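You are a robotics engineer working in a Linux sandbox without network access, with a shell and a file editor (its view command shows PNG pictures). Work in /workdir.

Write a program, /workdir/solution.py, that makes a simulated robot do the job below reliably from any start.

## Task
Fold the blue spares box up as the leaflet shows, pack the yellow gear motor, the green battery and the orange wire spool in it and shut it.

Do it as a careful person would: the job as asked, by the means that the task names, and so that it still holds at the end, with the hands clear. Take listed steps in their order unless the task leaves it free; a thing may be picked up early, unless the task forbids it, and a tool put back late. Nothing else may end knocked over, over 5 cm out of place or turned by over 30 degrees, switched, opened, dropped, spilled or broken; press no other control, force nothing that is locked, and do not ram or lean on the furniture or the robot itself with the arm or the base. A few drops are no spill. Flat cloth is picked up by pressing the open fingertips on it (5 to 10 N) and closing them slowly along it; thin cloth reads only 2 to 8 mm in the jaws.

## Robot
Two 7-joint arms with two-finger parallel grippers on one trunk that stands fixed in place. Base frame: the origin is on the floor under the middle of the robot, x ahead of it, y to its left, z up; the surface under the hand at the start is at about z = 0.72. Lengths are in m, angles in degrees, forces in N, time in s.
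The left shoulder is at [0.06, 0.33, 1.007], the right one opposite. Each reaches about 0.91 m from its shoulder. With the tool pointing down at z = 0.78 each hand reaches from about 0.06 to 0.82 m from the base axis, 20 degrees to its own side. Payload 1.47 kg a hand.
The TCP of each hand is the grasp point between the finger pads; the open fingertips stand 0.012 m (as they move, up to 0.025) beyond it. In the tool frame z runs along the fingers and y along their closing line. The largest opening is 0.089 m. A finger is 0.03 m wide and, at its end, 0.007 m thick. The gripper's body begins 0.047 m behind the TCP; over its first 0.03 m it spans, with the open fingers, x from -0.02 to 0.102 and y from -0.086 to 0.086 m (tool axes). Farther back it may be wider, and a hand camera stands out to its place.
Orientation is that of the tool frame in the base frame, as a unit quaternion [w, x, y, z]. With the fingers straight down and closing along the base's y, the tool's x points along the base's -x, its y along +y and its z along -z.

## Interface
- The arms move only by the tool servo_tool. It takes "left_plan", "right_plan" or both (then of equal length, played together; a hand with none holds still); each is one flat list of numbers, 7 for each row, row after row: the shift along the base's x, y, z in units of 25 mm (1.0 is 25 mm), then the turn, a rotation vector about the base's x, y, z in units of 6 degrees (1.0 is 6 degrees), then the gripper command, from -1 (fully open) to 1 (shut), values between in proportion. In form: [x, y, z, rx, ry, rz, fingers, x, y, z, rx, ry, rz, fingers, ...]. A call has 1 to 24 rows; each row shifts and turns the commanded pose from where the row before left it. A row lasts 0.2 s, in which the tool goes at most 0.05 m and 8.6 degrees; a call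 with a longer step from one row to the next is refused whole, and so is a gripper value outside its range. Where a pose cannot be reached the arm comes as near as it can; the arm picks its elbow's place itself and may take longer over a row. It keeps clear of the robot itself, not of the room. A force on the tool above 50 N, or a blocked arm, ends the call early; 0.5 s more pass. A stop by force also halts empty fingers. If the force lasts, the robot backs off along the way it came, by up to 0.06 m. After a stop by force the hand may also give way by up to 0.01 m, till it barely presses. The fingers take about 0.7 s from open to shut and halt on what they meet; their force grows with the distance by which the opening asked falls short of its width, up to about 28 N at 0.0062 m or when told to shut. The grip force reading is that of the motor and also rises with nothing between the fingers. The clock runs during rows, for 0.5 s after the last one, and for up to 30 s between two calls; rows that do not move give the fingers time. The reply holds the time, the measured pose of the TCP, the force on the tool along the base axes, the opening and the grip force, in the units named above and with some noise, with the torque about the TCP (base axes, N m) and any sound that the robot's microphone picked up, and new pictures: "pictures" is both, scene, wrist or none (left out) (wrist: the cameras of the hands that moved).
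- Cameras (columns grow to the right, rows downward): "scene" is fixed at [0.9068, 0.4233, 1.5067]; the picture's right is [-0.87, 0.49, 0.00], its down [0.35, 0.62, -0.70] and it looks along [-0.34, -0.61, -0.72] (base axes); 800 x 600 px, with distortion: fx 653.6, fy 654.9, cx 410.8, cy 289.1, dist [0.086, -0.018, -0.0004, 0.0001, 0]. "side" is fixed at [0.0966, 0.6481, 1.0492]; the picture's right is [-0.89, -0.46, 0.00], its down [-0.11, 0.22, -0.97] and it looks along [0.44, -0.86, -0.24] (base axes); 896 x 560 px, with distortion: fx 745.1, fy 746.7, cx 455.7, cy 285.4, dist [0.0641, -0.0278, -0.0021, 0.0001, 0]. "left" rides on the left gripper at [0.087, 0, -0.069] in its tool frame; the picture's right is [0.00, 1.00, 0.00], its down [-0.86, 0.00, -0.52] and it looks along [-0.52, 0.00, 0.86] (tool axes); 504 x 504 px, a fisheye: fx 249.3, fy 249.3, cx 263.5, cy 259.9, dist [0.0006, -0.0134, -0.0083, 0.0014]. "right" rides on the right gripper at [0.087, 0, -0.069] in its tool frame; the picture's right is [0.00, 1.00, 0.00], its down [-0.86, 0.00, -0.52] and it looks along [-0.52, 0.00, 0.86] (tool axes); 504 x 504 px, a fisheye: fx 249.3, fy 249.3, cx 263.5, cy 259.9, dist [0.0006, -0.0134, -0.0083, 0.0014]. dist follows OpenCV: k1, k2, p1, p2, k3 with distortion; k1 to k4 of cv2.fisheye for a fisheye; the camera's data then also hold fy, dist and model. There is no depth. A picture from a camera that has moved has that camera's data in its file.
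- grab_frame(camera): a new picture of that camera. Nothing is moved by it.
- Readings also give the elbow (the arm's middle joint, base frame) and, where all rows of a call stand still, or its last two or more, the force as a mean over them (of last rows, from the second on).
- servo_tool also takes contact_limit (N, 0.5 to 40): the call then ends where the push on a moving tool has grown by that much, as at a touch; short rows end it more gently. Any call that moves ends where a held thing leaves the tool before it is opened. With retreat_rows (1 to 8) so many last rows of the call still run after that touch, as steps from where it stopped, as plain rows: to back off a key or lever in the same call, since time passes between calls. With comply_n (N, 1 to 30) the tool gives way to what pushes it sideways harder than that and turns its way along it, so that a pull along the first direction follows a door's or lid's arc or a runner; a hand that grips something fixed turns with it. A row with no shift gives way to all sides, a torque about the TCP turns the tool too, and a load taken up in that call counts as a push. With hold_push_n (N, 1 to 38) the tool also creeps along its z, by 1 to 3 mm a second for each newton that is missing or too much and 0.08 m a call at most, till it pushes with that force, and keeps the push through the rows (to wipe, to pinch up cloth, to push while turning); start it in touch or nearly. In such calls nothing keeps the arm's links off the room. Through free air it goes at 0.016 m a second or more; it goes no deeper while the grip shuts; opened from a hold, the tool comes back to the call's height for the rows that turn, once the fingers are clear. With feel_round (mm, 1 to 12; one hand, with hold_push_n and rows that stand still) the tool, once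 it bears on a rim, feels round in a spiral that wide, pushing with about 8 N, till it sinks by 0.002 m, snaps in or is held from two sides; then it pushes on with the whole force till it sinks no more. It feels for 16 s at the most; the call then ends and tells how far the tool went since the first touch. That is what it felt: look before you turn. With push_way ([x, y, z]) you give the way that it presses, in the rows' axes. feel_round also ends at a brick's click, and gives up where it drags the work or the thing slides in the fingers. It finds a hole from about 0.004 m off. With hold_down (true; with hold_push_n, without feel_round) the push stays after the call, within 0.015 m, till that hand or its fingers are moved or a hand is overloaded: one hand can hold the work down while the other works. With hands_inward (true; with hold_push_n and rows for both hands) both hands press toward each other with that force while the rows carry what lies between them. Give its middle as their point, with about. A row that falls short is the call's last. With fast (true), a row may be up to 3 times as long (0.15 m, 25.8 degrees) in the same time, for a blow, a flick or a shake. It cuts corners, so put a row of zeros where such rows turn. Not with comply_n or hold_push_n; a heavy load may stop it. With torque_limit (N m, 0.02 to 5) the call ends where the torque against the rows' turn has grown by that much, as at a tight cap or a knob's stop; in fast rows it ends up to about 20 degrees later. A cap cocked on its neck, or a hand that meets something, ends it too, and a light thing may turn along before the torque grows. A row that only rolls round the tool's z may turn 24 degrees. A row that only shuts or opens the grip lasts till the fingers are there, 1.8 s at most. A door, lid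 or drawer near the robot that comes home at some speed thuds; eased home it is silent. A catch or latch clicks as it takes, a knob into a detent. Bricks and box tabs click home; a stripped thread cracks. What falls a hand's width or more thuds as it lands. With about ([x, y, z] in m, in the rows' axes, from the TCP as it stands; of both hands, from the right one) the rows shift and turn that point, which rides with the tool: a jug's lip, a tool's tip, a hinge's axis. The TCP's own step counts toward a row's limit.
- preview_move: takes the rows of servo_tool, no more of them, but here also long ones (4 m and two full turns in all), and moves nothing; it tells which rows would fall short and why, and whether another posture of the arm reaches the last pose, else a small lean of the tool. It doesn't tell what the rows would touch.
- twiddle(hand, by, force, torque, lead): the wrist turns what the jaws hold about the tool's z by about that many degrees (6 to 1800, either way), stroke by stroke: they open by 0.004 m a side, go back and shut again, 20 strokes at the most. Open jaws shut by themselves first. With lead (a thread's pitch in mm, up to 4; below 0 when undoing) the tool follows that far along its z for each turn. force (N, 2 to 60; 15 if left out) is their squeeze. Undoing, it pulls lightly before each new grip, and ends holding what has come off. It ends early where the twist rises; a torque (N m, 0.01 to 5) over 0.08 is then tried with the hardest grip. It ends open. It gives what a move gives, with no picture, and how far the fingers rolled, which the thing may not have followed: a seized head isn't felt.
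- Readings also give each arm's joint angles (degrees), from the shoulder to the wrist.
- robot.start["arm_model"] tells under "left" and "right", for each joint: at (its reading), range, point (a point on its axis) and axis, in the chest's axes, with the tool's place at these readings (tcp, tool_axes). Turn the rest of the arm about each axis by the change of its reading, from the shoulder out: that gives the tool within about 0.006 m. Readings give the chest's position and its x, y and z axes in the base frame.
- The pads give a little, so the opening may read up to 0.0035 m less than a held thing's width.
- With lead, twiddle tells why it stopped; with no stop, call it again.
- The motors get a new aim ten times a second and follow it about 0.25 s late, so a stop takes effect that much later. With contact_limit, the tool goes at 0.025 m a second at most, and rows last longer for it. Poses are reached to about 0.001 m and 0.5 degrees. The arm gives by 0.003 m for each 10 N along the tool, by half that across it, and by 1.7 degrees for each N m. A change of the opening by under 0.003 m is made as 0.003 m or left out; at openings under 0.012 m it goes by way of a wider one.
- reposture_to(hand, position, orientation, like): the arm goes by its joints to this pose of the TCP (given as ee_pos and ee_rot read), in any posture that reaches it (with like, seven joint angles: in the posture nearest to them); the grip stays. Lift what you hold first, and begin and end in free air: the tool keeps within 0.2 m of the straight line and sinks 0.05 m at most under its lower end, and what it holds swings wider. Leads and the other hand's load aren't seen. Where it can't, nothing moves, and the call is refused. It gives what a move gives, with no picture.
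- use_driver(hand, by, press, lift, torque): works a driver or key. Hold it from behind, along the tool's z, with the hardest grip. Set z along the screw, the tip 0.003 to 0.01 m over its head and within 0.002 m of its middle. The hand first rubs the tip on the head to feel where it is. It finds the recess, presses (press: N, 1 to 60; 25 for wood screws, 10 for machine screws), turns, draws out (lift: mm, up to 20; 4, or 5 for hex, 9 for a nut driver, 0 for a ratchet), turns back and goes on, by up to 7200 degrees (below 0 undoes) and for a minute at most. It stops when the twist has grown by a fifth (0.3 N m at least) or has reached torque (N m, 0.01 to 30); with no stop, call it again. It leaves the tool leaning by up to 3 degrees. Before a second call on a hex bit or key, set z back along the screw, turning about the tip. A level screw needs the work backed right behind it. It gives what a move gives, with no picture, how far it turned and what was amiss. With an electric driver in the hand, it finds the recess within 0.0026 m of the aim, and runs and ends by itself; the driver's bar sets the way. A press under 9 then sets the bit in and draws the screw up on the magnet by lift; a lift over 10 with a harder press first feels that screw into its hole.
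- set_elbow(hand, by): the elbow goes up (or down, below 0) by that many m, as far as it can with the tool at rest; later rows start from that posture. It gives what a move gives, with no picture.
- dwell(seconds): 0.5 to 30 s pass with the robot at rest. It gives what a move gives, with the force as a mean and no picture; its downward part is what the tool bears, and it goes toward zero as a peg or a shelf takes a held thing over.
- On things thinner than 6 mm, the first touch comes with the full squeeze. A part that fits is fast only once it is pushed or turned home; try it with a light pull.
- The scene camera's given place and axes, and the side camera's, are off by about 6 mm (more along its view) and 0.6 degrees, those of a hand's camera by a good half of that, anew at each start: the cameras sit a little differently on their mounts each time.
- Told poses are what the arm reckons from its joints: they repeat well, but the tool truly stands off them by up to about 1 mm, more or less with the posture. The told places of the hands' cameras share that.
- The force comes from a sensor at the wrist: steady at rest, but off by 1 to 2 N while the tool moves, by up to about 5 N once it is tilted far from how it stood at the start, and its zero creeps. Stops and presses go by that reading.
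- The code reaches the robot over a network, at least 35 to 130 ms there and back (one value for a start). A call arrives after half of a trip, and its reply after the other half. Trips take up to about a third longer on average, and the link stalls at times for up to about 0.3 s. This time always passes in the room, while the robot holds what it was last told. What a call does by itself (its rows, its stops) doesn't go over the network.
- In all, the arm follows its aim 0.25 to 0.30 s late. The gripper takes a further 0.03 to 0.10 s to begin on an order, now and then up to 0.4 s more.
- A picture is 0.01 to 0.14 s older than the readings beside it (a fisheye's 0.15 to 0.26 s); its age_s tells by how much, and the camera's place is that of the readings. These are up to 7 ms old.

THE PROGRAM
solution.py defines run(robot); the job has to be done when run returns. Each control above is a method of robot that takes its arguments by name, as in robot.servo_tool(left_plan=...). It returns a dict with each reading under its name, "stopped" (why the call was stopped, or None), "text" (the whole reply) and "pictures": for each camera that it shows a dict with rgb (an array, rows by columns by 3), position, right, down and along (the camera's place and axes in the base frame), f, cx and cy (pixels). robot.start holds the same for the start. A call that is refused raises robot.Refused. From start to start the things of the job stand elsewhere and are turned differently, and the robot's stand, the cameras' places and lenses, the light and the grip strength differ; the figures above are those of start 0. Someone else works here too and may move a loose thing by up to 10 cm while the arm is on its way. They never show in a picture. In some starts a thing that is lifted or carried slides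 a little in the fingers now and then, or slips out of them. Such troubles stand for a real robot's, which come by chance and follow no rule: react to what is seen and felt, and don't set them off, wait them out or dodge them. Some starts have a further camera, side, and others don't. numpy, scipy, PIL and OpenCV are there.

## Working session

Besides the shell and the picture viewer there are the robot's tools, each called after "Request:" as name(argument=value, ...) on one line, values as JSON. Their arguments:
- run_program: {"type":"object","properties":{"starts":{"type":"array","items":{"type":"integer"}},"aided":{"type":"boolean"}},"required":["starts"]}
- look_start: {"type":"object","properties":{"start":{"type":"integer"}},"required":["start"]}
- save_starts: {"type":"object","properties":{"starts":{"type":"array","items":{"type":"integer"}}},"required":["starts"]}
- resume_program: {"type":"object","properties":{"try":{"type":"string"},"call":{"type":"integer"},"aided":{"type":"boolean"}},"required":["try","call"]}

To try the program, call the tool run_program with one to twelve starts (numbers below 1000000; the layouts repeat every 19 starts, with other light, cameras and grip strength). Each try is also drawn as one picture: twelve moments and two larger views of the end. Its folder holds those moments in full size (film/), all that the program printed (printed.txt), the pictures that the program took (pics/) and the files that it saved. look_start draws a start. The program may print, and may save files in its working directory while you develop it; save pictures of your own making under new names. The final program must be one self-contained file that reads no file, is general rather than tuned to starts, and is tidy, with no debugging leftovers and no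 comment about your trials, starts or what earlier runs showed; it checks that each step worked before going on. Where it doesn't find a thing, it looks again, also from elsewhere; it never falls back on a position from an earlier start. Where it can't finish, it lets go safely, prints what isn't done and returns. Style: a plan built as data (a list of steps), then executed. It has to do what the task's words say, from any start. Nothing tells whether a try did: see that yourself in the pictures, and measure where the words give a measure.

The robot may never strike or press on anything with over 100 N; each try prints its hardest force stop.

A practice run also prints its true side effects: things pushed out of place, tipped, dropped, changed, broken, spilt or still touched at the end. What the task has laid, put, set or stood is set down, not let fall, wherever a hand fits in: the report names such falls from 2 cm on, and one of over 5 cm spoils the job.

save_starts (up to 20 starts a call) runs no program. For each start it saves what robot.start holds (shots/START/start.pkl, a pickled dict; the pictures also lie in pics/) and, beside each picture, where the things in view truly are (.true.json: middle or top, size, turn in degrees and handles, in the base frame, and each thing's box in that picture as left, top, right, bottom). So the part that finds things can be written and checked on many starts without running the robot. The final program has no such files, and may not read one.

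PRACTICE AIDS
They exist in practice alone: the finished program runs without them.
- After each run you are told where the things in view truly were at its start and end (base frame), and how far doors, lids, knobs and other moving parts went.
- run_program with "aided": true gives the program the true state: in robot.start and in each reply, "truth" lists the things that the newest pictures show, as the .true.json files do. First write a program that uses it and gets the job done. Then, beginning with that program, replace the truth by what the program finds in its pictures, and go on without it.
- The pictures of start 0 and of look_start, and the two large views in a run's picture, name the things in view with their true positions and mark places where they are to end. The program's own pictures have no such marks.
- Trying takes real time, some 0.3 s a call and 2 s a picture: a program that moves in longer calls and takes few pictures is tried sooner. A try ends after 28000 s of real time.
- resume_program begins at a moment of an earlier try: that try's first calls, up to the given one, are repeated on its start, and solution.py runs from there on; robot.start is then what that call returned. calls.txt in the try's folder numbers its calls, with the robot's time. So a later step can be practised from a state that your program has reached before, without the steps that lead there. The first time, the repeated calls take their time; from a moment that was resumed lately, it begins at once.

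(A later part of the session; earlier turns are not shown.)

```bash
cd /workdir && ls && ls dev runs | head -150
```

```text
dev
last.sh
pics
runs
shots
solution.py
start0
tools_sum.py
dev:
cam.py
clear.py
crop.py
e1.py
e10.py
e11.py
e12.py
e13.py
e14.py
e15.py
e16.py
e17.py
e18.py
e19.py
e2.py
e20.py
e21.py
e22.py
e23.py
e24.py
e3.py
e4.py
e5.py
e6.py
e7.py
e8.py
e9.py
lay.py
lib0.py
prim.py
prim2.py

runs:
002_start0
003_start8
004_start8
005_start8
006_start8
007_start8
008_start8
009_start8
010_start8
011_start8
012_start11
013_start11
014_start11
015_start11
016_start11
017_start11
018_start11
019_start11
020_start11
021_start11
022_start11
023_start11
024_start11
025_start11
026_start11
027_start11
028_start11
029_start11
030_start11
031_start11
032_start11
033_start11
034_start11
035_start11
036_start11
037_start11
038_start11
039_start11
040_start11
041_start11
042_start11
043_start11
044_start11
```

```bash
cd /workdir && cat dev/lib0.py dev/prim.py dev/prim2.py
```

```text
import numpy as np, cv2, math
from scipy.spatial.transform import Rotation as Rot
H=('left','right')
def quat2R(q): return Rot.from_quat([q[1],q[2],q[3],q[0]]).as_matrix()
def R2quat(R):
    q=Rot.from_matrix(R).as_quat(); return [float(q[3]),float(q[0]),float(q[1]),float(q[2])]
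def rot(axis,deg):
    a=np.asarray(axis,float); return Rot.from_rotvec(a/np.linalg.norm(a)*np.radians(deg)).as_matrix()
def frame(z,x):
    z=np.asarray(z,float); z=z/np.linalg.norm(z); x=np.asarray(x,float); x=x-z*(x@z); x/=np.linalg.norm(x)
    return np.stack([x,np.cross(z,x),z],1)
def tipz(gap):
    s=np.clip((gap/2+0.026-0.035)/0.055,-1,1); return 0.055*math.sqrt(1-s*s)-0.030
def gcmd(gap): return float(np.clip(1-2*gap/0.0888,-1,1))
class Bot:
    def __init__(s,robot):
        s.r=robot; s.truth={}; s.take(robot.start); s.cmd={h:s.pose(h) for h in H}; s.g={h:(1.0 if s.last[h+'_finger_gap']<0.004 else gcmd(s.last[h+'_finger_gap'])) for h in H}
    def take(s,o):
        if o is not getattr(s,'last',None) and o.get('text')!=getattr(s,'last',{}).get('text'):
            for l in o['text'].split('\n'):
                if 'heard' in l: print('   >>',l[:80],o['time_s'])
            if o.get('stopped') and 'as much as was asked' not in str(o['stopped']): print('   !!',str(o['stopped'])[:100],o['time_s'])
        s.last=o
        t=o.get('truth')
        if t:
            for x in (t['things'] if isinstance(t,dict) else t): s.truth[x['name'].replace('blue spares box ','')]=x
        return o
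    def pose(s,h): return np.array(s.last[h+'_ee_pos']),quat2R(s.last[h+'_ee_rot'])
    def tip(s,h):
        p,R=s.pose(h); return p+R[:,2]*tipz(s.last[h+'_finger_gap'])
    def F(s,h): return np.array(s.last[h+'_ft_force'])
    def path(s,step=0.03,turn=7.0,wait=0,**kw):
        """kw: left=[(p,R,g)...], right=[...] waypoints of the TCP; other keywords go to servo_tool"""
        W={h:kw.pop(h) for h in H if h in kw}; n=max(len(w) for w in W.values())
        rows={h:[] for h in W}; poses={h:[] for h in W}; cur={h:s.cmd[h] for h in W}; g=dict(s.g)
        for i in range(n):
            seg={}; m=1
            for h,w in W.items():
                p,R,gg=w[min(i,len(w)-1)]; p=cur[h][0] if p is None else np.asarray(p,float); R=cur[h][1] if R is None else R
                if gg is not None: g[h]=gg
                d=p-cur[h][0]; rv=Rot.from_matrix(R@cur[h][1].T).as_rotvec(); seg[h]=(d,rv,p,R)
                m=max(m,math.ceil(np.linalg.norm(d)/step-1e-6),math.ceil(np.degrees(np.linalg.norm(rv))/turn-1e-6))
            for h,(d,rv,p,R) in seg.items():
                for k in range(m):
                    rows[h].append([*(d/m/0.025),*(np.degrees(rv)/m/6),g[h]])
                    poses[h].append((cur[h][0]+d*(k+1)/m,Rot.from_rotvec(rv*(k+1)/m).as_matrix()@cur[h][1]))
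                cur[h]=(p,R)
        for h in W:
            rows[h]+=[[0]*6+[g[h]]]*wait; poses[h]+=[cur[h]]*wait
        N=len(next(iter(rows.values())))
        for a in range(0,N,24):
            k=dict(kw)
            if a+24<N: k.pop('pictures',None)
            o=s.take(s.r.servo_tool(**{h+'_plan':[float(v) for r in rows[h][a:a+24] for v in r] for h in W},**k))
            for h in W:
                j=min(a+24,N)-1; s.g[h]=rows[h][j][6]
                s.cmd[h]=s.pose(h) if (o['stopped'] or 'hold_push_n' in kw or 'comply_n' in kw) else poses[h][j]
            if o['stopped']: break
        return o
    def say(s,tag=''):
        o=s.last
        print(tag,'t=%.1f'%o['time_s'],*['%s tip%s F%s gap%.1f'%(h[0].upper(),np.round(s.tip(h)*1000,1),o[h+'_ft_force'],o[h+'_finger_gap']*1000) for h in H],'STOP:'+str(o['stopped']) if o['stopped'] else '')
    def snap(s,cam='scene'):
        return s.take({**s.last,**s.r.grab_frame(camera=cam)})
    def ang(s): return {k:v['now'] for k,v in s.truth.items() if 'now' in v and abs(v['now'])>0.5}
np.set_printoptions(suppress=True,linewidth=200)
class Box:
    def __init__(s,b,pose=None):
        s.b=b
        if pose is None:
            t=b.truth['blue spares box']; pose=(*t['centre'][:2],t['yaw'])
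        s.c=np.array([pose[0],pose[1],0.7202]); s.R=rot([0,0,1],pose[2])
    def P(s,*p): return s.c+s.R@(np.array(p,float)/1000)
    def inv(s,P): return (np.asarray(P)-s.c)@s.R*1000
    def O(s,cam,lean=(0,0),deg=0):
        """tool down, camera toward box direction cam (deg), top leaning toward box direction lean by deg"""
        R=frame([0,0,-1],[math.cos(math.radians(cam)),math.sin(math.radians(cam)),0])
        if deg: R=rot([-lean[1],lean[0],0],deg)@R
        return s.R@R
    def W(s,tip,R,gap=0.0,off=(0,0,0)):
        """waypoint putting the tool point (tip centre + off, mm) at the box point tip"""
        g=gap/1000
        return (s.P(*tip)-R@(np.array(off,float)/1000+[0,0,tipz(g)]),R,gcmd(g))
    def say(s,tag=''):
        o=s.b.last
        print(tag,*['%s%s F%s g%.0f'%(h[0].upper(),np.round(s.inv(s.b.tip(h)),1),np.round(np.array(o.get(h+'_mean force',o[h+'_ft_force']))@s.R,1),o[h+'_finger_gap']*1000) for h in H],'STOP:'+str(o['stopped'])[:70] if o['stopped'] else '',*[l for l in o['text'].split('\n') if 'sound' in l or 'heard' in l or 'short' in l])
    def look(s,tag='',cam='scene'):
        s.b.snap(cam); t=s.b.truth['blue spares box']
        print(tag,'ANG',s.b.ang(),np.round(s.inv(t['centre'])),t['yaw'],t['tilt'])
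SH={'left':np.array([.06,.33]),'right':np.array([.06,-.33])}
def split(R):
    z=R[:,2]; ax=np.cross([0,0,-1],z); n=np.linalg.norm(ax)
    tv=ax/n*math.atan2(n,-z[2]) if n>1e-9 else np.zeros(3)
    x=Rot.from_rotvec(-tv).apply(R[:,0]); return tv,math.degrees(math.atan2(x[1],x[0]))
def join(tv,az): return Rot.from_rotvec(tv).as_matrix()@frame([0,0,-1],[math.cos(math.radians(az)),math.sin(math.radians(az)),0])
def wrap(a): return (a+180)%360-180
def fly(b,**kw):
    W={}
    for h in H:
        if h not in kw: continue
        p1,R1,g=kw.pop(h); p0,R0=b.cmd[h]; t0,a0=split(R0); t1,a1=split(R1)
        pa=lambda p:math.degrees(math.atan2(p[1]-SH[h][1],p[0]-SH[h][0]))
        j7=b.last[h+'_joint angles'][6]*(1 if h=='left' else -1); r0=wrap(a0-pa(p0))
        if abs(r0)>120 and r0*j7<0: r0+=360*np.sign(j7)
        a1=a0+wrap(a1-pa(p1))-r0+pa(p1)-pa(p0)
        W[h]=(p0,p1,t0,t1,a0,a1,g)
    n=max(1,*[max(math.ceil(np.linalg.norm(w[1]-w[0])/0.035),math.ceil((abs(w[5]-w[4])+np.degrees(np.linalg.norm(w[3]-w[2])))/8)) for w in W.values()])
    return b.path(step=0.05,turn=8.5,**{h:[(p0+(p1-p0)*k/n,join(t0+(t1-t0)*k/n,a0+(a1-a0)*k/n),g) for k in range(1,n+1)] for h,(p0,p1,t0,t1,a0,a1,g) in W.items()},**kw)
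class Arm:
    def __init__(s,start,h):
        m=start['arm_model'][h]; s.h=h; s.q0=np.array(m['at']); s.lim=np.array(m['range'])
        A=np.array(start['chest axes']).T; c=np.array(start['chest position'])
        s.pts=np.array(m['point'])@A.T+c; s.ax=np.array(m['axis'])@A.T; s.ax/=np.linalg.norm(s.ax,axis=1)[:,None]
        s.p0=A@m['tcp']+c; s.R0=A@Rot.from_matrix(np.array(m['tool_axes']).T).as_matrix()
    def fk(s,q):
        R=np.eye(3); t=np.zeros(3); P=[]; A=[]
        for c,Q,a in zip(s.pts,Rot.from_rotvec(s.ax*np.radians(q-s.q0)[:,None]).as_matrix(),s.ax):
            P.append(R@c+t); A.append(R@a); t=t+R@(c-Q@c); R=R@Q
        return R@s.p0+t,R@s.R0,np.array(P),np.array(A)
    def seed(s,p,R):
        pa=math.degrees(math.atan2(p[1]-SH[s.h][1],p[0]-SH[s.h][0]))
        return np.array([pa*np.sign(s.ax[0][2]),20 if s.h=='left' else 20,0,100,0,60,-np.sign(s.ax[0][2])*wrap(split(R)[1]-pa)],float)
    def ik(s,p,R,q=None,pull=0.3):
        q=s.seed(p,R) if q is None else np.array(q,float)
        for it in range(80):
            pp,RR,P,A=s.fk(q); e=np.r_[p-pp,0.3*Rot.from_matrix(R@RR.T).as_rotvec()]
            J=np.r_[np.cross(A,pp-P).T,0.3*A.T]; Ji=J.T@np.linalg.inv(J@J.T+2e-4*np.eye(6))
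            g=np.zeros(7); g[2]=-math.radians(q[2])*pull*(it<60)
            d=np.degrees(Ji@e+(np.eye(7)-Ji@J)@g); d*=min(1,20/(abs(d).max()+1e-9))
            q=np.clip(q+d,s.lim[:,0]+3,s.lim[:,1]-3)
            if abs(d).max()<0.02: break
        return q,np.linalg.norm(e)
def goto(b,h,W):
    if not hasattr(b,'arm'): b.arm={k:Arm(b.r.start if 'arm_model' in b.r.start else MODEL,k) for k in H}
    p,R,g=W; q,e=b.arm[h].ik(p,R)
    if e>0.002: print('IK err',h,e,np.round(q))
    o=b.take(b.r.reposture_to(hand=h,position=[float(v) for v in p],orientation=R2quat(R),like=[float(v) for v in q])); b.cmd[h]=(p,R)
    if o['stopped'] or np.abs(q-o[h+'_joint angles']).max()>15: print('goto',h,o['stopped'],np.round(q),o[h+'_joint angles'])
    return o
MODEL={'arm_model': {'left': {'at': [5.89, 13.49, 17.26, 102.58, -4.4, 64.55, -155.39], 'range': [[-175.0, 175.0], [-116.0, 118.0], [-175.0, 175.0], [-3.0, 181.0], [-175.0, 175.0], [-95.0, 178.0], [-175.0, 175.0]], 'point': [[0.06, 0.33, 0.0], [0.06, 0.33, 0.0], [0.128, 0.323, 0.2849], [0.1749, 0.3025, 0.2732], [0.4888, 0.1653, 0.196], [0.4888, 0.1653, 0.196], [0.5579, 0.1337, 0.099]], 'axis': [[0.0, 0.0, -1.0], [0.1027, 0.9947, 0.0], [-0.2321, 0.024, -0.9724], [0.385, 0.9203, -0.0692], [-0.8212, 0.3759, 0.4293], [0.4162, 0.9093, 0.0], [-0.0004, 0.0001, 1.0]], 'slides': [False, False, False, False, False, False, False], 'tcp': [0.558, 0.1337, -0.0508], 'tool_axes': [[-1.0, -0.0003, -0.0004], [-0.0003, 1.0, -0.0001], [0.0004, -0.0001, -1.0]]}, 'right': {'at': [-59.78, -37.49, 46.32, 130.43, 26.65, 78.76, 154.35], 'range': [[-175.0, 175.0], [-116.0, 118.0], [-175.0, 175.0], [-3.0, 181.0], [-175.0, 175.0], [-95.0, 178.0], [-175.0, 175.0]], 'point': [[0.06, -0.33, 0.0], [0.06, -0.33, 0.0], [-0.0298, -0.1759, 0.2325], [0.0175, -0.1817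, 0.2546], [0.3476, -0.3015, 0.2558], [0.3476, -0.3015, 0.2558], [0.4162, -0.3344, 0.1589]], 'axis': [[0.0, 0.0, 1.0], [0.8641, 0.5033, 0.0], [-0.3063, 0.5259, 0.7935], [0.3079, 0.8435, -0.4401], [0.8843, -0.4244, -0.1946], [0.4326, 0.9016, -0.0002], [0.0003, -0.0004, -1.0]], 'slides': [False, False, False, False, False, False, False], 'tcp': [0.4162, -0.3345, 0.0091], 'tool_axes': [[-1.0, -0.0002, -0.0003], [-0.0002, 1.0, -0.0004], [0.0003, -0.0004, -1.0]]}}, 'chest axes': [[1.0, 0.0004, 0.0], [-0.0004, 1.0, 0.0], [0.0, 0.0, 1.0]], 'chest position': [-0.0001, 0.0, 1.0071]}
def cs(a): return math.cos(math.radians(a)),math.sin(math.radians(a))
OTHER={'left':'right','right':'left'}
class Job:
    def __init__(s,robot):
        s.r=robot; s.b=Bot(robot)
        if 'blue spares box' not in s.b.truth: s.b.snap()
        s.B=Box(s.b)
    def look(s,tag,cams=('scene',)):
        for c in cams[1:]: s.b.snap(c)
        s.B.look(tag,cams[0]); s.B=Box(s.b)
    def go(s,h,*W,**kw): return s.b.path(**{h:list(W)},**kw)
    def up(s,h,dz=0.10,**kw): return s.go(h,(s.b.cmd[h][0]+[0,0,dz],None,None),**kw)
    def park(s,h,dy=190):
        sg=1 if h=='left' else -1
        p,R=s.b.cmd[h]; z=s.B.c[2]+0.19
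        if p[2]<z: s.go(h,(np.r_[p[:2],z],None,None))
        q=s.B.P(0,sg*dy,190); s.go(h,(q,None,None))
    def turn(s,h,W):
        """free-air change of posture, high and on the hand's own side"""
        p,R,g=W; sg=1 if h=='left' else -1
        s.park(h); goto(s.b,h,(s.b.cmd[h][0],R,g))
    def over(s,h,W,z=90):
        p,R,g=W; s.go(h,(p+[0,0,z/1000],R,g))
    def hold(s,h,xy,R,gap=0,n=30,z0=3):
        B=s.B; low=max((R@np.array([x,y*(gap/2+4),0]))[2]*-1 for x in(-15,15) for y in(-1,1))
        W=lambda z:B.W((*xy,z+low),R,gap)
        s.over(h,W(z0),75); s.go(h,W(z0+5),wait=2); f0=s.b.F(h)
        s.go(h,W(z0-5),step=0.002,contact_limit=3)
        for k in (0.4,0.75,1,1):
            f=s.b.F(h)-f0; p=s.b.cmd[h][0]+np.r_[f[:2],0]/1600*(k>0.4); keep=p[:2].copy()
            s.go(h,(p,None,None),wait=3,hold_push_n=n*k,hold_down=True,push_way=[0,0,-1])
            s.b.cmd[h]=(np.r_[keep,s.b.cmd[h][0][2]],R)
    def Rlift(s,n): return s.B.O(math.degrees(math.atan2(n[1],n[0])),(-n[0],-n[1]),1.5)
    def lift(s,h,hinge,n,r,top,d,use=1):
        """raise the flat panel's edge by friction and let go"""
        B=s.B; hinge=np.array(hinge,float); n=np.array(n,float); R=s.Rlift(n)
        L=lambda u,z:B.W((*(hinge+n*u),z),R,0,(-15,0,0))
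        def at():
            p,Rm=s.b.pose(h); q=B.inv(p+Rm@[-0.015,0,tipz(0)]); return (q[:2]-hinge)@n,q[2]
        s.over(h,L(r+8,0),75); s.go(h,L(r+8,6),wait=2); f0=s.b.F(h)
        def F():
            f=(np.array(s.b.last[h+'_mean force'])-f0)@B.R; return np.array([f[:2]@n,f[2]])
        s.go(h,L(r+8,-3),step=0.002,contact_limit=4); z=at()[1]; c=np.array([r+3,z]); log=['z%.1f'%z]
        for i in range(12):
            s.go(h,L(*c),step=0.003,wait=2); f=F(); log.append('%.1f,%.1f:%.1f,%.1f'%(*at(),*f))
            if f[0]>d-1.5: break
            c+=[-min(3.5,(d-f[0])/1.5),np.clip((f[1]-1.0)/3.5,-0.7,1)]
        u0,z=at(); log.append('|'); a=0
        for i in range(20):
            ax=np.array(cs(a)); c=c+np.array([-ax[1],ax[0]])*3.0-ax*np.clip((d-f@ax)/2.0,-1,2)
            s.go(h,L(*c),step=0.002,wait=2); f=F(); u,w=at(); a=math.degrees(math.atan2(w-z,u-u0+r)); log.append('%.1f,%.1f:%.1f,%.1f'%(u,w,*f))
            if np.hypot(*f)<2: print(*log); raise RuntimeError('slipped')
            if a>top: break
        s.r.dwell(seconds=2)
        s.go(h,L(r+10,z+r*cs(top)[1]),step=0.01); s.go(h,L(r+10,4),step=0.01)
        s.go(h,L(r-25,4),step=0.002,contact_limit=2.5); e=at()[0]; print('regrip',round(e-r*cs(top*0.42)[0],1))
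        e-=r*cs(top*0.42)[0]+0.5
        return lambda u,z:L(u+e*use,z)
    def wall(s,L,h,r,a0,a1,rho=30):
        def W(a):
            c,n=cs(a)
            return L(r*c+1.5*n-3*c,max(4,1.5+r*n-(r-rho))) if a<=90 else L(rho*c+1.5*n,1.5+rho*n-1.5*c)
        k=max(2,int(abs(a1-a0)/6)+1)
        s.go(h,*[W(a) for a in np.linspace(a0,a1,k)],wait=1)
    def side(s,sx,top=143):
        B=s.B
        RH=B.O(90-sx*-45,(-sx,1),30)
        s.turn('left',(None,RH,1.0)); s.turn('right',(None,s.Rlift((sx,0)),1.0))
        s.hold('left',(-sx*28,12),RH)
        L=s.lift('right',(sx*81.5,0),(sx,0),39.7,36,13)
        pass
        s.wall(L,'right',39.7,12,top); s.r.dwell(seconds=6); B.say('over'); s.look('over')
        s.wall(L,'right',39.7,top,75); s.up('right',0.08); s.up('left',0.08); s.look('side')
    def ear(s,h,sx,sy,top=138,rho=30):
        B=s.B; R=B.O(90*sy); Rb=B.R.T@R
        V=np.array([(x,y,0) for x in(-15,15) for y in(-7,7)]+[(x,y,0) for x in(-8,8) for y in(-12,12)],float)@Rb.T
        def W(a,off=0,z=9):
            c,n=cs(a); u=np.array([-sx*n,sy*c,0]); m=np.array([sx*c,sy*n,0])
            dd=-V@m; w=np.exp((dd-dd.max())/3); t=(w@V)/w.sum()
            return B.W(np.array([sx*83,sy*58.5,z])+u*(rho-t@u)+m*(1.5+dd.max()+off),R)
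        s.over(h,W(-12,12),70); s.go(h,W(-12,12))
        s.go(h,*[W(a) for a in np.linspace(-12,top,20)],wait=1); s.r.dwell(seconds=5)
        s.go(h,*[W(a) for a in np.linspace(top,70,9)],W(70,4,80))
    def ears(s,sy):
        B=s.B; h='right' if sy<0 else 'left'; g=OTHER[h]
        RH=B.O(-90*sy,(0,-sy),25)
        s.turn(g,(None,RH,1.0)); s.turn(h,(None,B.O(90*sy),1.0))
        s.hold(g,(0,-sy*32),RH)
        for sx in (1,-1): s.ear(h,sx,sy)
        s.up(g,0.08); s.look('ears')
    def front(s):
        B=s.B; RH=B.O(90,(0,1),30)
        s.turn('left',(None,RH,1.0)); s.turn('right',(None,s.Rlift((0,-1)),1.0))
        s.hold('left',(0,35),RH)
        L=s.lift('right',(0,-61.5),(0,-1),85.7,22,9,0); s.look('set')
        s.wall(L,'right',85.7,8,88,rho=66); s.r.dwell(seconds=4); B.say('up'); s.look('up')
        s.wall(L,'right',85.7,88,45,rho=66); s.go('right',L(85,70)); s.look('rel')
    def roll(s):
        B=s.B; R=B.O(0); G=36; h='right'
        W=lambda u,z,g=G:B.W((0,-61.5-u-g/2,z),R,g)
        s.turn(h,(None,R,gcmd(G/1000)))
        s.over(h,W(82,70),50); s.go(h,W(82,70)); s.go(h,W(50,74),W(8.5,77),step=0.008)
        for a in (20,40,60,75,90):
            c,n=cs(a); s.go(h,W(8.5*c-29*n,45+32*c),step=0.004,wait=2); B.say(f'r{a}')
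            if a in(40,90): s.look('')
        for z in (38,30,22,18):
            s.go(h,W(-29,z),step=0.003,wait=2); B.say(f'z{z}')
        s.look('down',('scene','side'))
        for g in (30,24,18,14,10,6):
            s.go(h,W(2-g,17,g),step=0.003,wait=3); B.say(f'g{g}')
            if g in(18,6): s.look('')
        s.go(h,W(-17,17,25),wait=3); s.up(h,0.1); s.up('left',0.1); s.look('done',('scene','side','right'))
def lift2(s,h,hinge,n,r,top,d0,d1,looks=()):
    B=s.B; hinge=np.array(hinge,float); n=np.array(n,float); R=s.Rlift(n)
    L=lambda u,z:B.W((*(hinge+n*u),z),R,0,(-15,0,0))
    def at():
        p,Rm=s.b.pose(h); q=B.inv(p+Rm@[-0.015,0,tipz(0)]); return (q[:2]-hinge)@n,q[2]
    s.over(h,L(r+8,0),75); s.go(h,L(r+8,6),wait=2); f0=s.b.F(h)
    def F():
        f=(np.array(s.b.last[h+'_mean force'])-f0)@B.R; return np.array([f[:2]@n,f[2]])
    s.go(h,L(r+8,-3),step=0.002,contact_limit=4); z=at()[1]; c=np.array([r+3,z]); log=['z%.1f'%z]; d=d0
    for i in range(12):
        s.go(h,L(*c),step=0.003,wait=2); f=F(); log.append('%.1f,%.1f:%.1f,%.1f'%(*at(),*f))
        if f[0]>d-1.5: break
        c+=[-min(3.5,(d-f[0])/1.5),np.clip((f[1]-1.0)/3.5,-0.7,1)]
    u0,z=at(); log.append('|'); a=0; looks=list(looks)
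    for i in range(40):
        d=d0 if i<2 else d1
        ax=np.array(cs(a)); c=c+np.array([-ax[1],ax[0]])*(3.0 if i<2 else 6.0)-ax*np.clip((d-f@ax)/2.0,-1.5,2)
        s.go(h,L(*c),step=0.003,wait=2); f=F(); u,w=at(); a=math.degrees(math.atan2(w-z,u-u0+r)); log.append('%.0f,%.0f:%.1f,%.1f'%(u,w,*f))
        if np.hypot(*f)<1: print(*log); raise RuntimeError('slipped')
        if looks and a>looks[0]: s.look('a%.0f'%a); looks.pop(0)
        if a>top: break
    pass
    return L,c,at,F
def brief(s,tag,keys=('front wall','wall top','inner wall'),cam='scene'):
    s.b.snap(cam); print(tag,[s.b.truth[k]['now'] for k in keys if k in s.b.truth],np.round(s.B.inv(s.b.truth['blue spares box']['centre'])))
Job.look=lambda s,tag,cams=('scene',):[brief(s,tag,cam=c) for c in cams]
Job.look=lambda s,tag,cams=('scene',):[brief(s,tag,('front wall','wall top','inner wall','left side','right side','left front ear','right front ear'),cam=c) for c in cams]
def sayr(s,tag,h='right'):
    o=s.b.last; print(tag,np.round(s.B.inv(s.b.tip(h)),1),np.round(np.array(o.get(h+'_mean force',o[h+'_ft_force']))@s.B.R,1),'g%.1f'%(o[h+'_finger_gap']*1000),o[h+'_grasp_force'],'STOP:'+str(o['stopped'])[:70] if o['stopped'] else '',*[l for l in o['text'].split('\n') if 'sound' in l or 'heard' in l or 'short' in l or 'click' in l])
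K=('front wall','wall top','inner wall','left side','right side','left front ear','right front ear','left back ear','right back ear')
Job.look=lambda s,tag,cams=('scene',):[brief(s,tag,K,cam=c) for c in cams]
def relook(s,tag): s.look(tag); s.B=Box(s.b)
def side(s,sx,goal=147.5):
    B=s.B; h='right'
    RH=B.O(90-sx*-45,(-sx,1),30)
    s.turn('left',(None,RH,1.0)); s.turn('right',(None,s.Rlift((sx,0)),1.0))
    s.hold('left',(-sx*28,12),RH)
    L=s.lift('right',(sx*81.5,0),(sx,0),39.7,36,13)
    def ang():
        p,Rm=s.b.pose(h); q=B.inv(p+Rm@[-0.015,0,tipz(0)]); q0=B.inv(L(0,0)[0]+L(0,0)[1]@[-0.015,0,tipz(0)])
        u=sx*(q[0]-q0[0]); z=q[2]-1.5; return math.degrees(math.atan2(z,u)+math.asin(1.5/math.hypot(u,z)))
    top=150; s.wall(L,h,39.7,12,top)
    for i in range(4):
        a=ang()
        if a>goal-1: break
        t=top+min(8,(goal-a)*1.3); s.wall(L,h,39.7,top,t); top=t
    s.r.dwell(seconds=7); s.look('over %.1f %.1f'%(top,ang()))
    s.wall(L,h,39.7,top,78); s.up('right',0.08); s.up('left',0.08); relook(s,'side')
def ear(s,h,sx,sy,top=152,rho=30,a0=-32):
    B=s.B; R=B.O(90*sy,(sx,0),3); Rb=B.R.T@R
    V=np.array([(x,y,0) for x in(-15,15) for y in(-7,7)]+[(x,y,0) for x in(-8,8) for y in(-12,12)],float)@Rb.T
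    def W(a,off=0,z=9):
        c,n=cs(a); u=np.array([-sx*n,sy*c,0]); m=np.array([sx*c,sy*n,0])
        dd=-V@m; w=np.exp((dd-dd.max())/3); t=(w@V)/w.sum()
        return B.W(np.array([sx*82,sy*58.5,z])+u*(rho-t@u)+m*(1.5+dd.max()+off),R)
    s.over(h,W(a0,8),70); s.go(h,W(a0,8))
    s.go(h,*[W(a) for a in np.linspace(a0,top,23)],wait=1); s.r.dwell(seconds=6); s.look('  ear')
    s.go(h,*[W(a) for a in np.linspace(top,80,9)],W(80,4,80))
Job.ear=ear
def front(s):
    B=s.B; RH=B.O(90,(0,1),30)
    s.turn('left',(None,RH,1.0)); s.turn('right',(None,s.Rlift((0,-1)),1.0))
    s.hold('left',(0,35),RH)
    L,c,at,F=lift2(s,'right',(0,-61.5),(0,-1),85.7,58,9,4.5)
    s.go('right',*[L(u,z) for u,z in ((36,66),(28,58),(20,50),(12,42),(6,35),(3,32),(1,32))],step=0.005,wait=2)
    s.r.dwell(seconds=4); s.look('up')
    s.go('right',L(35,25),L(80,25),L(85,90)); s.look('rel')
def square(s,h,sx):
    B=s.B; R=B.O(90 if h=='left' else -90,(sx,0),15); W=lambda x,z:B.W((sx*(x+6),-20,z),R)
    s.over(h,W(100,33),40); s.go(h,W(100,33),W(82,33),step=0.006,wait=3); s.r.dwell(seconds=4); sayr(s,'sq',h); s.go(h,W(95,33),W(95,75))
K=('back wall','lid','left lid wing','right lid wing','lid flap')
def off(s,h,dz=0.08): s.up(h,dz); s.go(h,(None,None,None),wait=1); s.b.cmd[h]=(s.b.pose(h)[0],s.b.cmd[h][1])
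def flap(s,h,hinge,n,r,goal,d,xy,RH,rho=24):
    B=s.B; g=OTHER[h]; n=np.array(n,float)
    s.turn(g,(None,RH,1.0)); s.turn(h,(None,s.Rlift(n),1.0))
    s.hold(g,xy,RH,n=34); p0=s.b.tip(g)
    L=s.lift(h,hinge,n,r,40,d)
    def ang():
        p,Rm=s.b.pose(h); q=B.inv(p+Rm@[-0.015,0,tipz(0)]); q0=B.inv(L(0,0)[0]+L(0,0)[1]@[-0.015,0,tipz(0)])
        u=(q[:2]-q0[:2])@n; z=q[2]-1.5; return math.degrees(math.atan2(z,u)+math.asin(1.5/math.hypot(u,z)))
    top=goal+4; s.wall(L,h,r,14,top,rho)
    for i in range(4):
        a=ang()
        if a>goal-1: break
        t=top+min(8,(goal-a)*1.3); s.wall(L,h,r,top,t,rho); top=t
    s.r.dwell(seconds=7); sayr(s,'',h); s.look('over %.1f %.1f'%(top,ang()))
    s.wall(L,h,r,top,goal*0.5,rho); off(s,h); off(s,g); relook(s,'set')
def brief(s,tag,keys,cam='scene'):
    o=s.b.snap(cam); t=o['truth']; t=t['things'] if isinstance(t,dict) else t; fresh={x['name'].replace('blue spares box ','') for x in t}
    print(tag,' '.join('%s%s'%(s.b.truth[k]['now'],'' if k in fresh else '?') if k in s.b.truth else '-' for k in keys),np.round(s.B.inv(s.b.truth['blue spares box']['centre'])),*(['lidpivot',np.round(s.B.inv(s.b.truth['lid']['pivot']))] if 'lid' in keys and 'lid' in fresh else []))
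def pinchraise(s,h='left',sx=-1,top=60):
    B=s.B; R0=B.O(90,(0,1),45); G=24
    s.turn(h,(None,R0,gcmd(G/1000)))
    def W(a,g):
        Q=rot([1,0,0],a); p=np.array([0,61.5,1.5])+Q@(np.array([sx*75,158,17])-[0,61.5,1.5]); R=B.R@Q@B.R.T@R0
        return (B.W(p,R,3)[0],R,gcmd(g/1000))
    s.over(h,W(0,G),60); s.go(h,W(0,G),wait=1); s.go(h,W(0,0),wait=5)
    s.go(h,*[W(a,0) for a in range(5,top+1,5)]); s.r.dwell(seconds=6); s.go(h,*[W(a,0) for a in range(top-5,34,-5)],wait=2); s.look('')
    s.go(h,W(35,G),wait=4); s.go(h,(s.b.cmd[h][0]-s.b.cmd[h][1][:,2]*0.07,None,None)); s.up(h,0.05)
def shut(s,h='left',yr=-51.5,start=(170,30,123,33,25),back=82):
    B=s.B; g=OTHER[h]
    RH=B.O(-90,(0,-1),20); R=B.O(90,(0,1),40)
    s.turn(g,(None,RH,1.0)); s.turn(h,(None,R,1.0)); s.go(h,(None,None,1.0),wait=3)
    G=lambda y,z:B.W((0,y,z),RH,0,(-15,0,0))
    s.over(g,G(yr,55),50); s.go(g,G(yr,55),wait=2); s.go(g,G(yr,40),step=0.002,contact_limit=4); s.up(g,-0.003,wait=2); sayr(s,'hold')
    L=lambda u,z,R=R:B.W((0,61.5+u,z),R,0,(-15,0,0))
    s.over(h,L(*start[:2]),80); s.go(h,L(*start[:2]),L(*start[2:4]),step=0.01)
    s.go(h,*[L(r*cs(a)[0]+1.5*cs(a)[1],1.5+r*cs(a)[1]) for a,r in zip(range(start[4],91,5),np.linspace(127,112,20))],step=0.008)
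    for a in (15,30,45,55,60,65,70,73,76,79,82,85,88,90,92,94,96):
        c,n=cs(a); t=40-a*0.1; Ra=B.O(90,(0,1),t)
        low=max(0,30*(math.sin(math.radians(t))*n-math.cos(math.radians(t))*c))
        o=s.go(h,L(-70*n+(1.5+low)*c,43.5+70*c+(1.5+low)*n,Ra),step=0.004,wait=2)
        if a in(60,70,76,82,85,88,92,96): sayr(s,a,h); s.look('')
        if a==back: s.go(g,(s.b.cmd[g][0]+B.R@[0,-0.004,0],None,None),wait=1)
        if s.b.F(h)[2]>20: break
    s.b.take(s.r.dwell(seconds=2))
    s.up(h,0.02); s.look('rel'); s.up(h,0.12); s.look('rel'); off(s,g); s.b.take(s.r.dwell(seconds=5)); s.look('',('scene','side'))
def shut2(s,h='left',start=(170,30,123,33,25),S=62):
    B=s.B; g=OTHER[h]
    RH=B.O(-90,(0,-1),30); R=B.O(90,(0,1),35)
    s.turn(g,(None,RH,1.0)); s.turn(h,(None,R,1.0)); s.go(h,(None,None,1.0),wait=3)
    G=lambda y,z,R=RH:B.W((0,y,z),R,0,(-15,0,0))
    s.over(g,G(-58,55),50); s.go(g,G(-58,55),wait=2); s.go(g,G(-58,40),step=0.002,contact_limit=4); s.up(g,-0.003,wait=2); sayr(s,'hold')
    L=lambda u,z,R=R:B.W((0,61.5+u,z),R,0,(-15,0,0))
    s.over(h,L(*start[:2]),80); s.go(h,L(*start[:2]),L(*start[2:4]),step=0.01)
    s.go(h,*[L(r*cs(a)[0]+1.5*cs(a)[1],1.5+r*cs(a)[1]) for a,r in zip(np.linspace(start[4],90,12),np.linspace(125,42+S,12))],step=0.008)
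    def W(a):
        c,n=cs(a); t=35-a*0.2; Ra=B.O(90,(0,1),t)
        low=max(0,30*(math.sin(math.radians(t))*n-math.cos(math.radians(t))*c))
        e=S if low==0 else S+30*(math.sin(math.radians(t))*c+math.cos(math.radians(t))*n)
        return L(-e*n+(1.5+low)*c,42.5+e*c+(1.5+low)*n,Ra) if False else L(-S*n+(1.5+low)*c,42.5+S*c+(1.5+low)*n,Ra)
    s.go(h,*[W(a) for a in range(4,69,8)],step=0.004,wait=2); sayr(s,'68',h); s.look('')
    RV=B.O(-90,(0,-1),6)
    s.go(g,G(-66,52),G(-80,58,RV),wait=1); s.look('free')
    for y,z in ((-71,58),(-65,51),(-58,47),(-51,46.5)):
        s.go(g,G(y,z,RV),step=0.003,wait=2); sayr(s,y,g); s.look('')
    for a in (74,80,86,90,94,98,102,106):
        o=s.go(h,W(a),step=0.004,wait=2); sayr(s,a,h); s.look('')
        if a==80: s.go(g,G(-62,47,RV),wait=1)
        if s.b.F(h)[2]>18: break
    s.b.take(s.r.dwell(seconds=6))
    s.up(h,0.03); s.look('rel'); s.up(h,0.12); s.look('rel'); off(s,g); s.b.take(s.r.dwell(seconds=20)); s.look('',('scene','side'))
```

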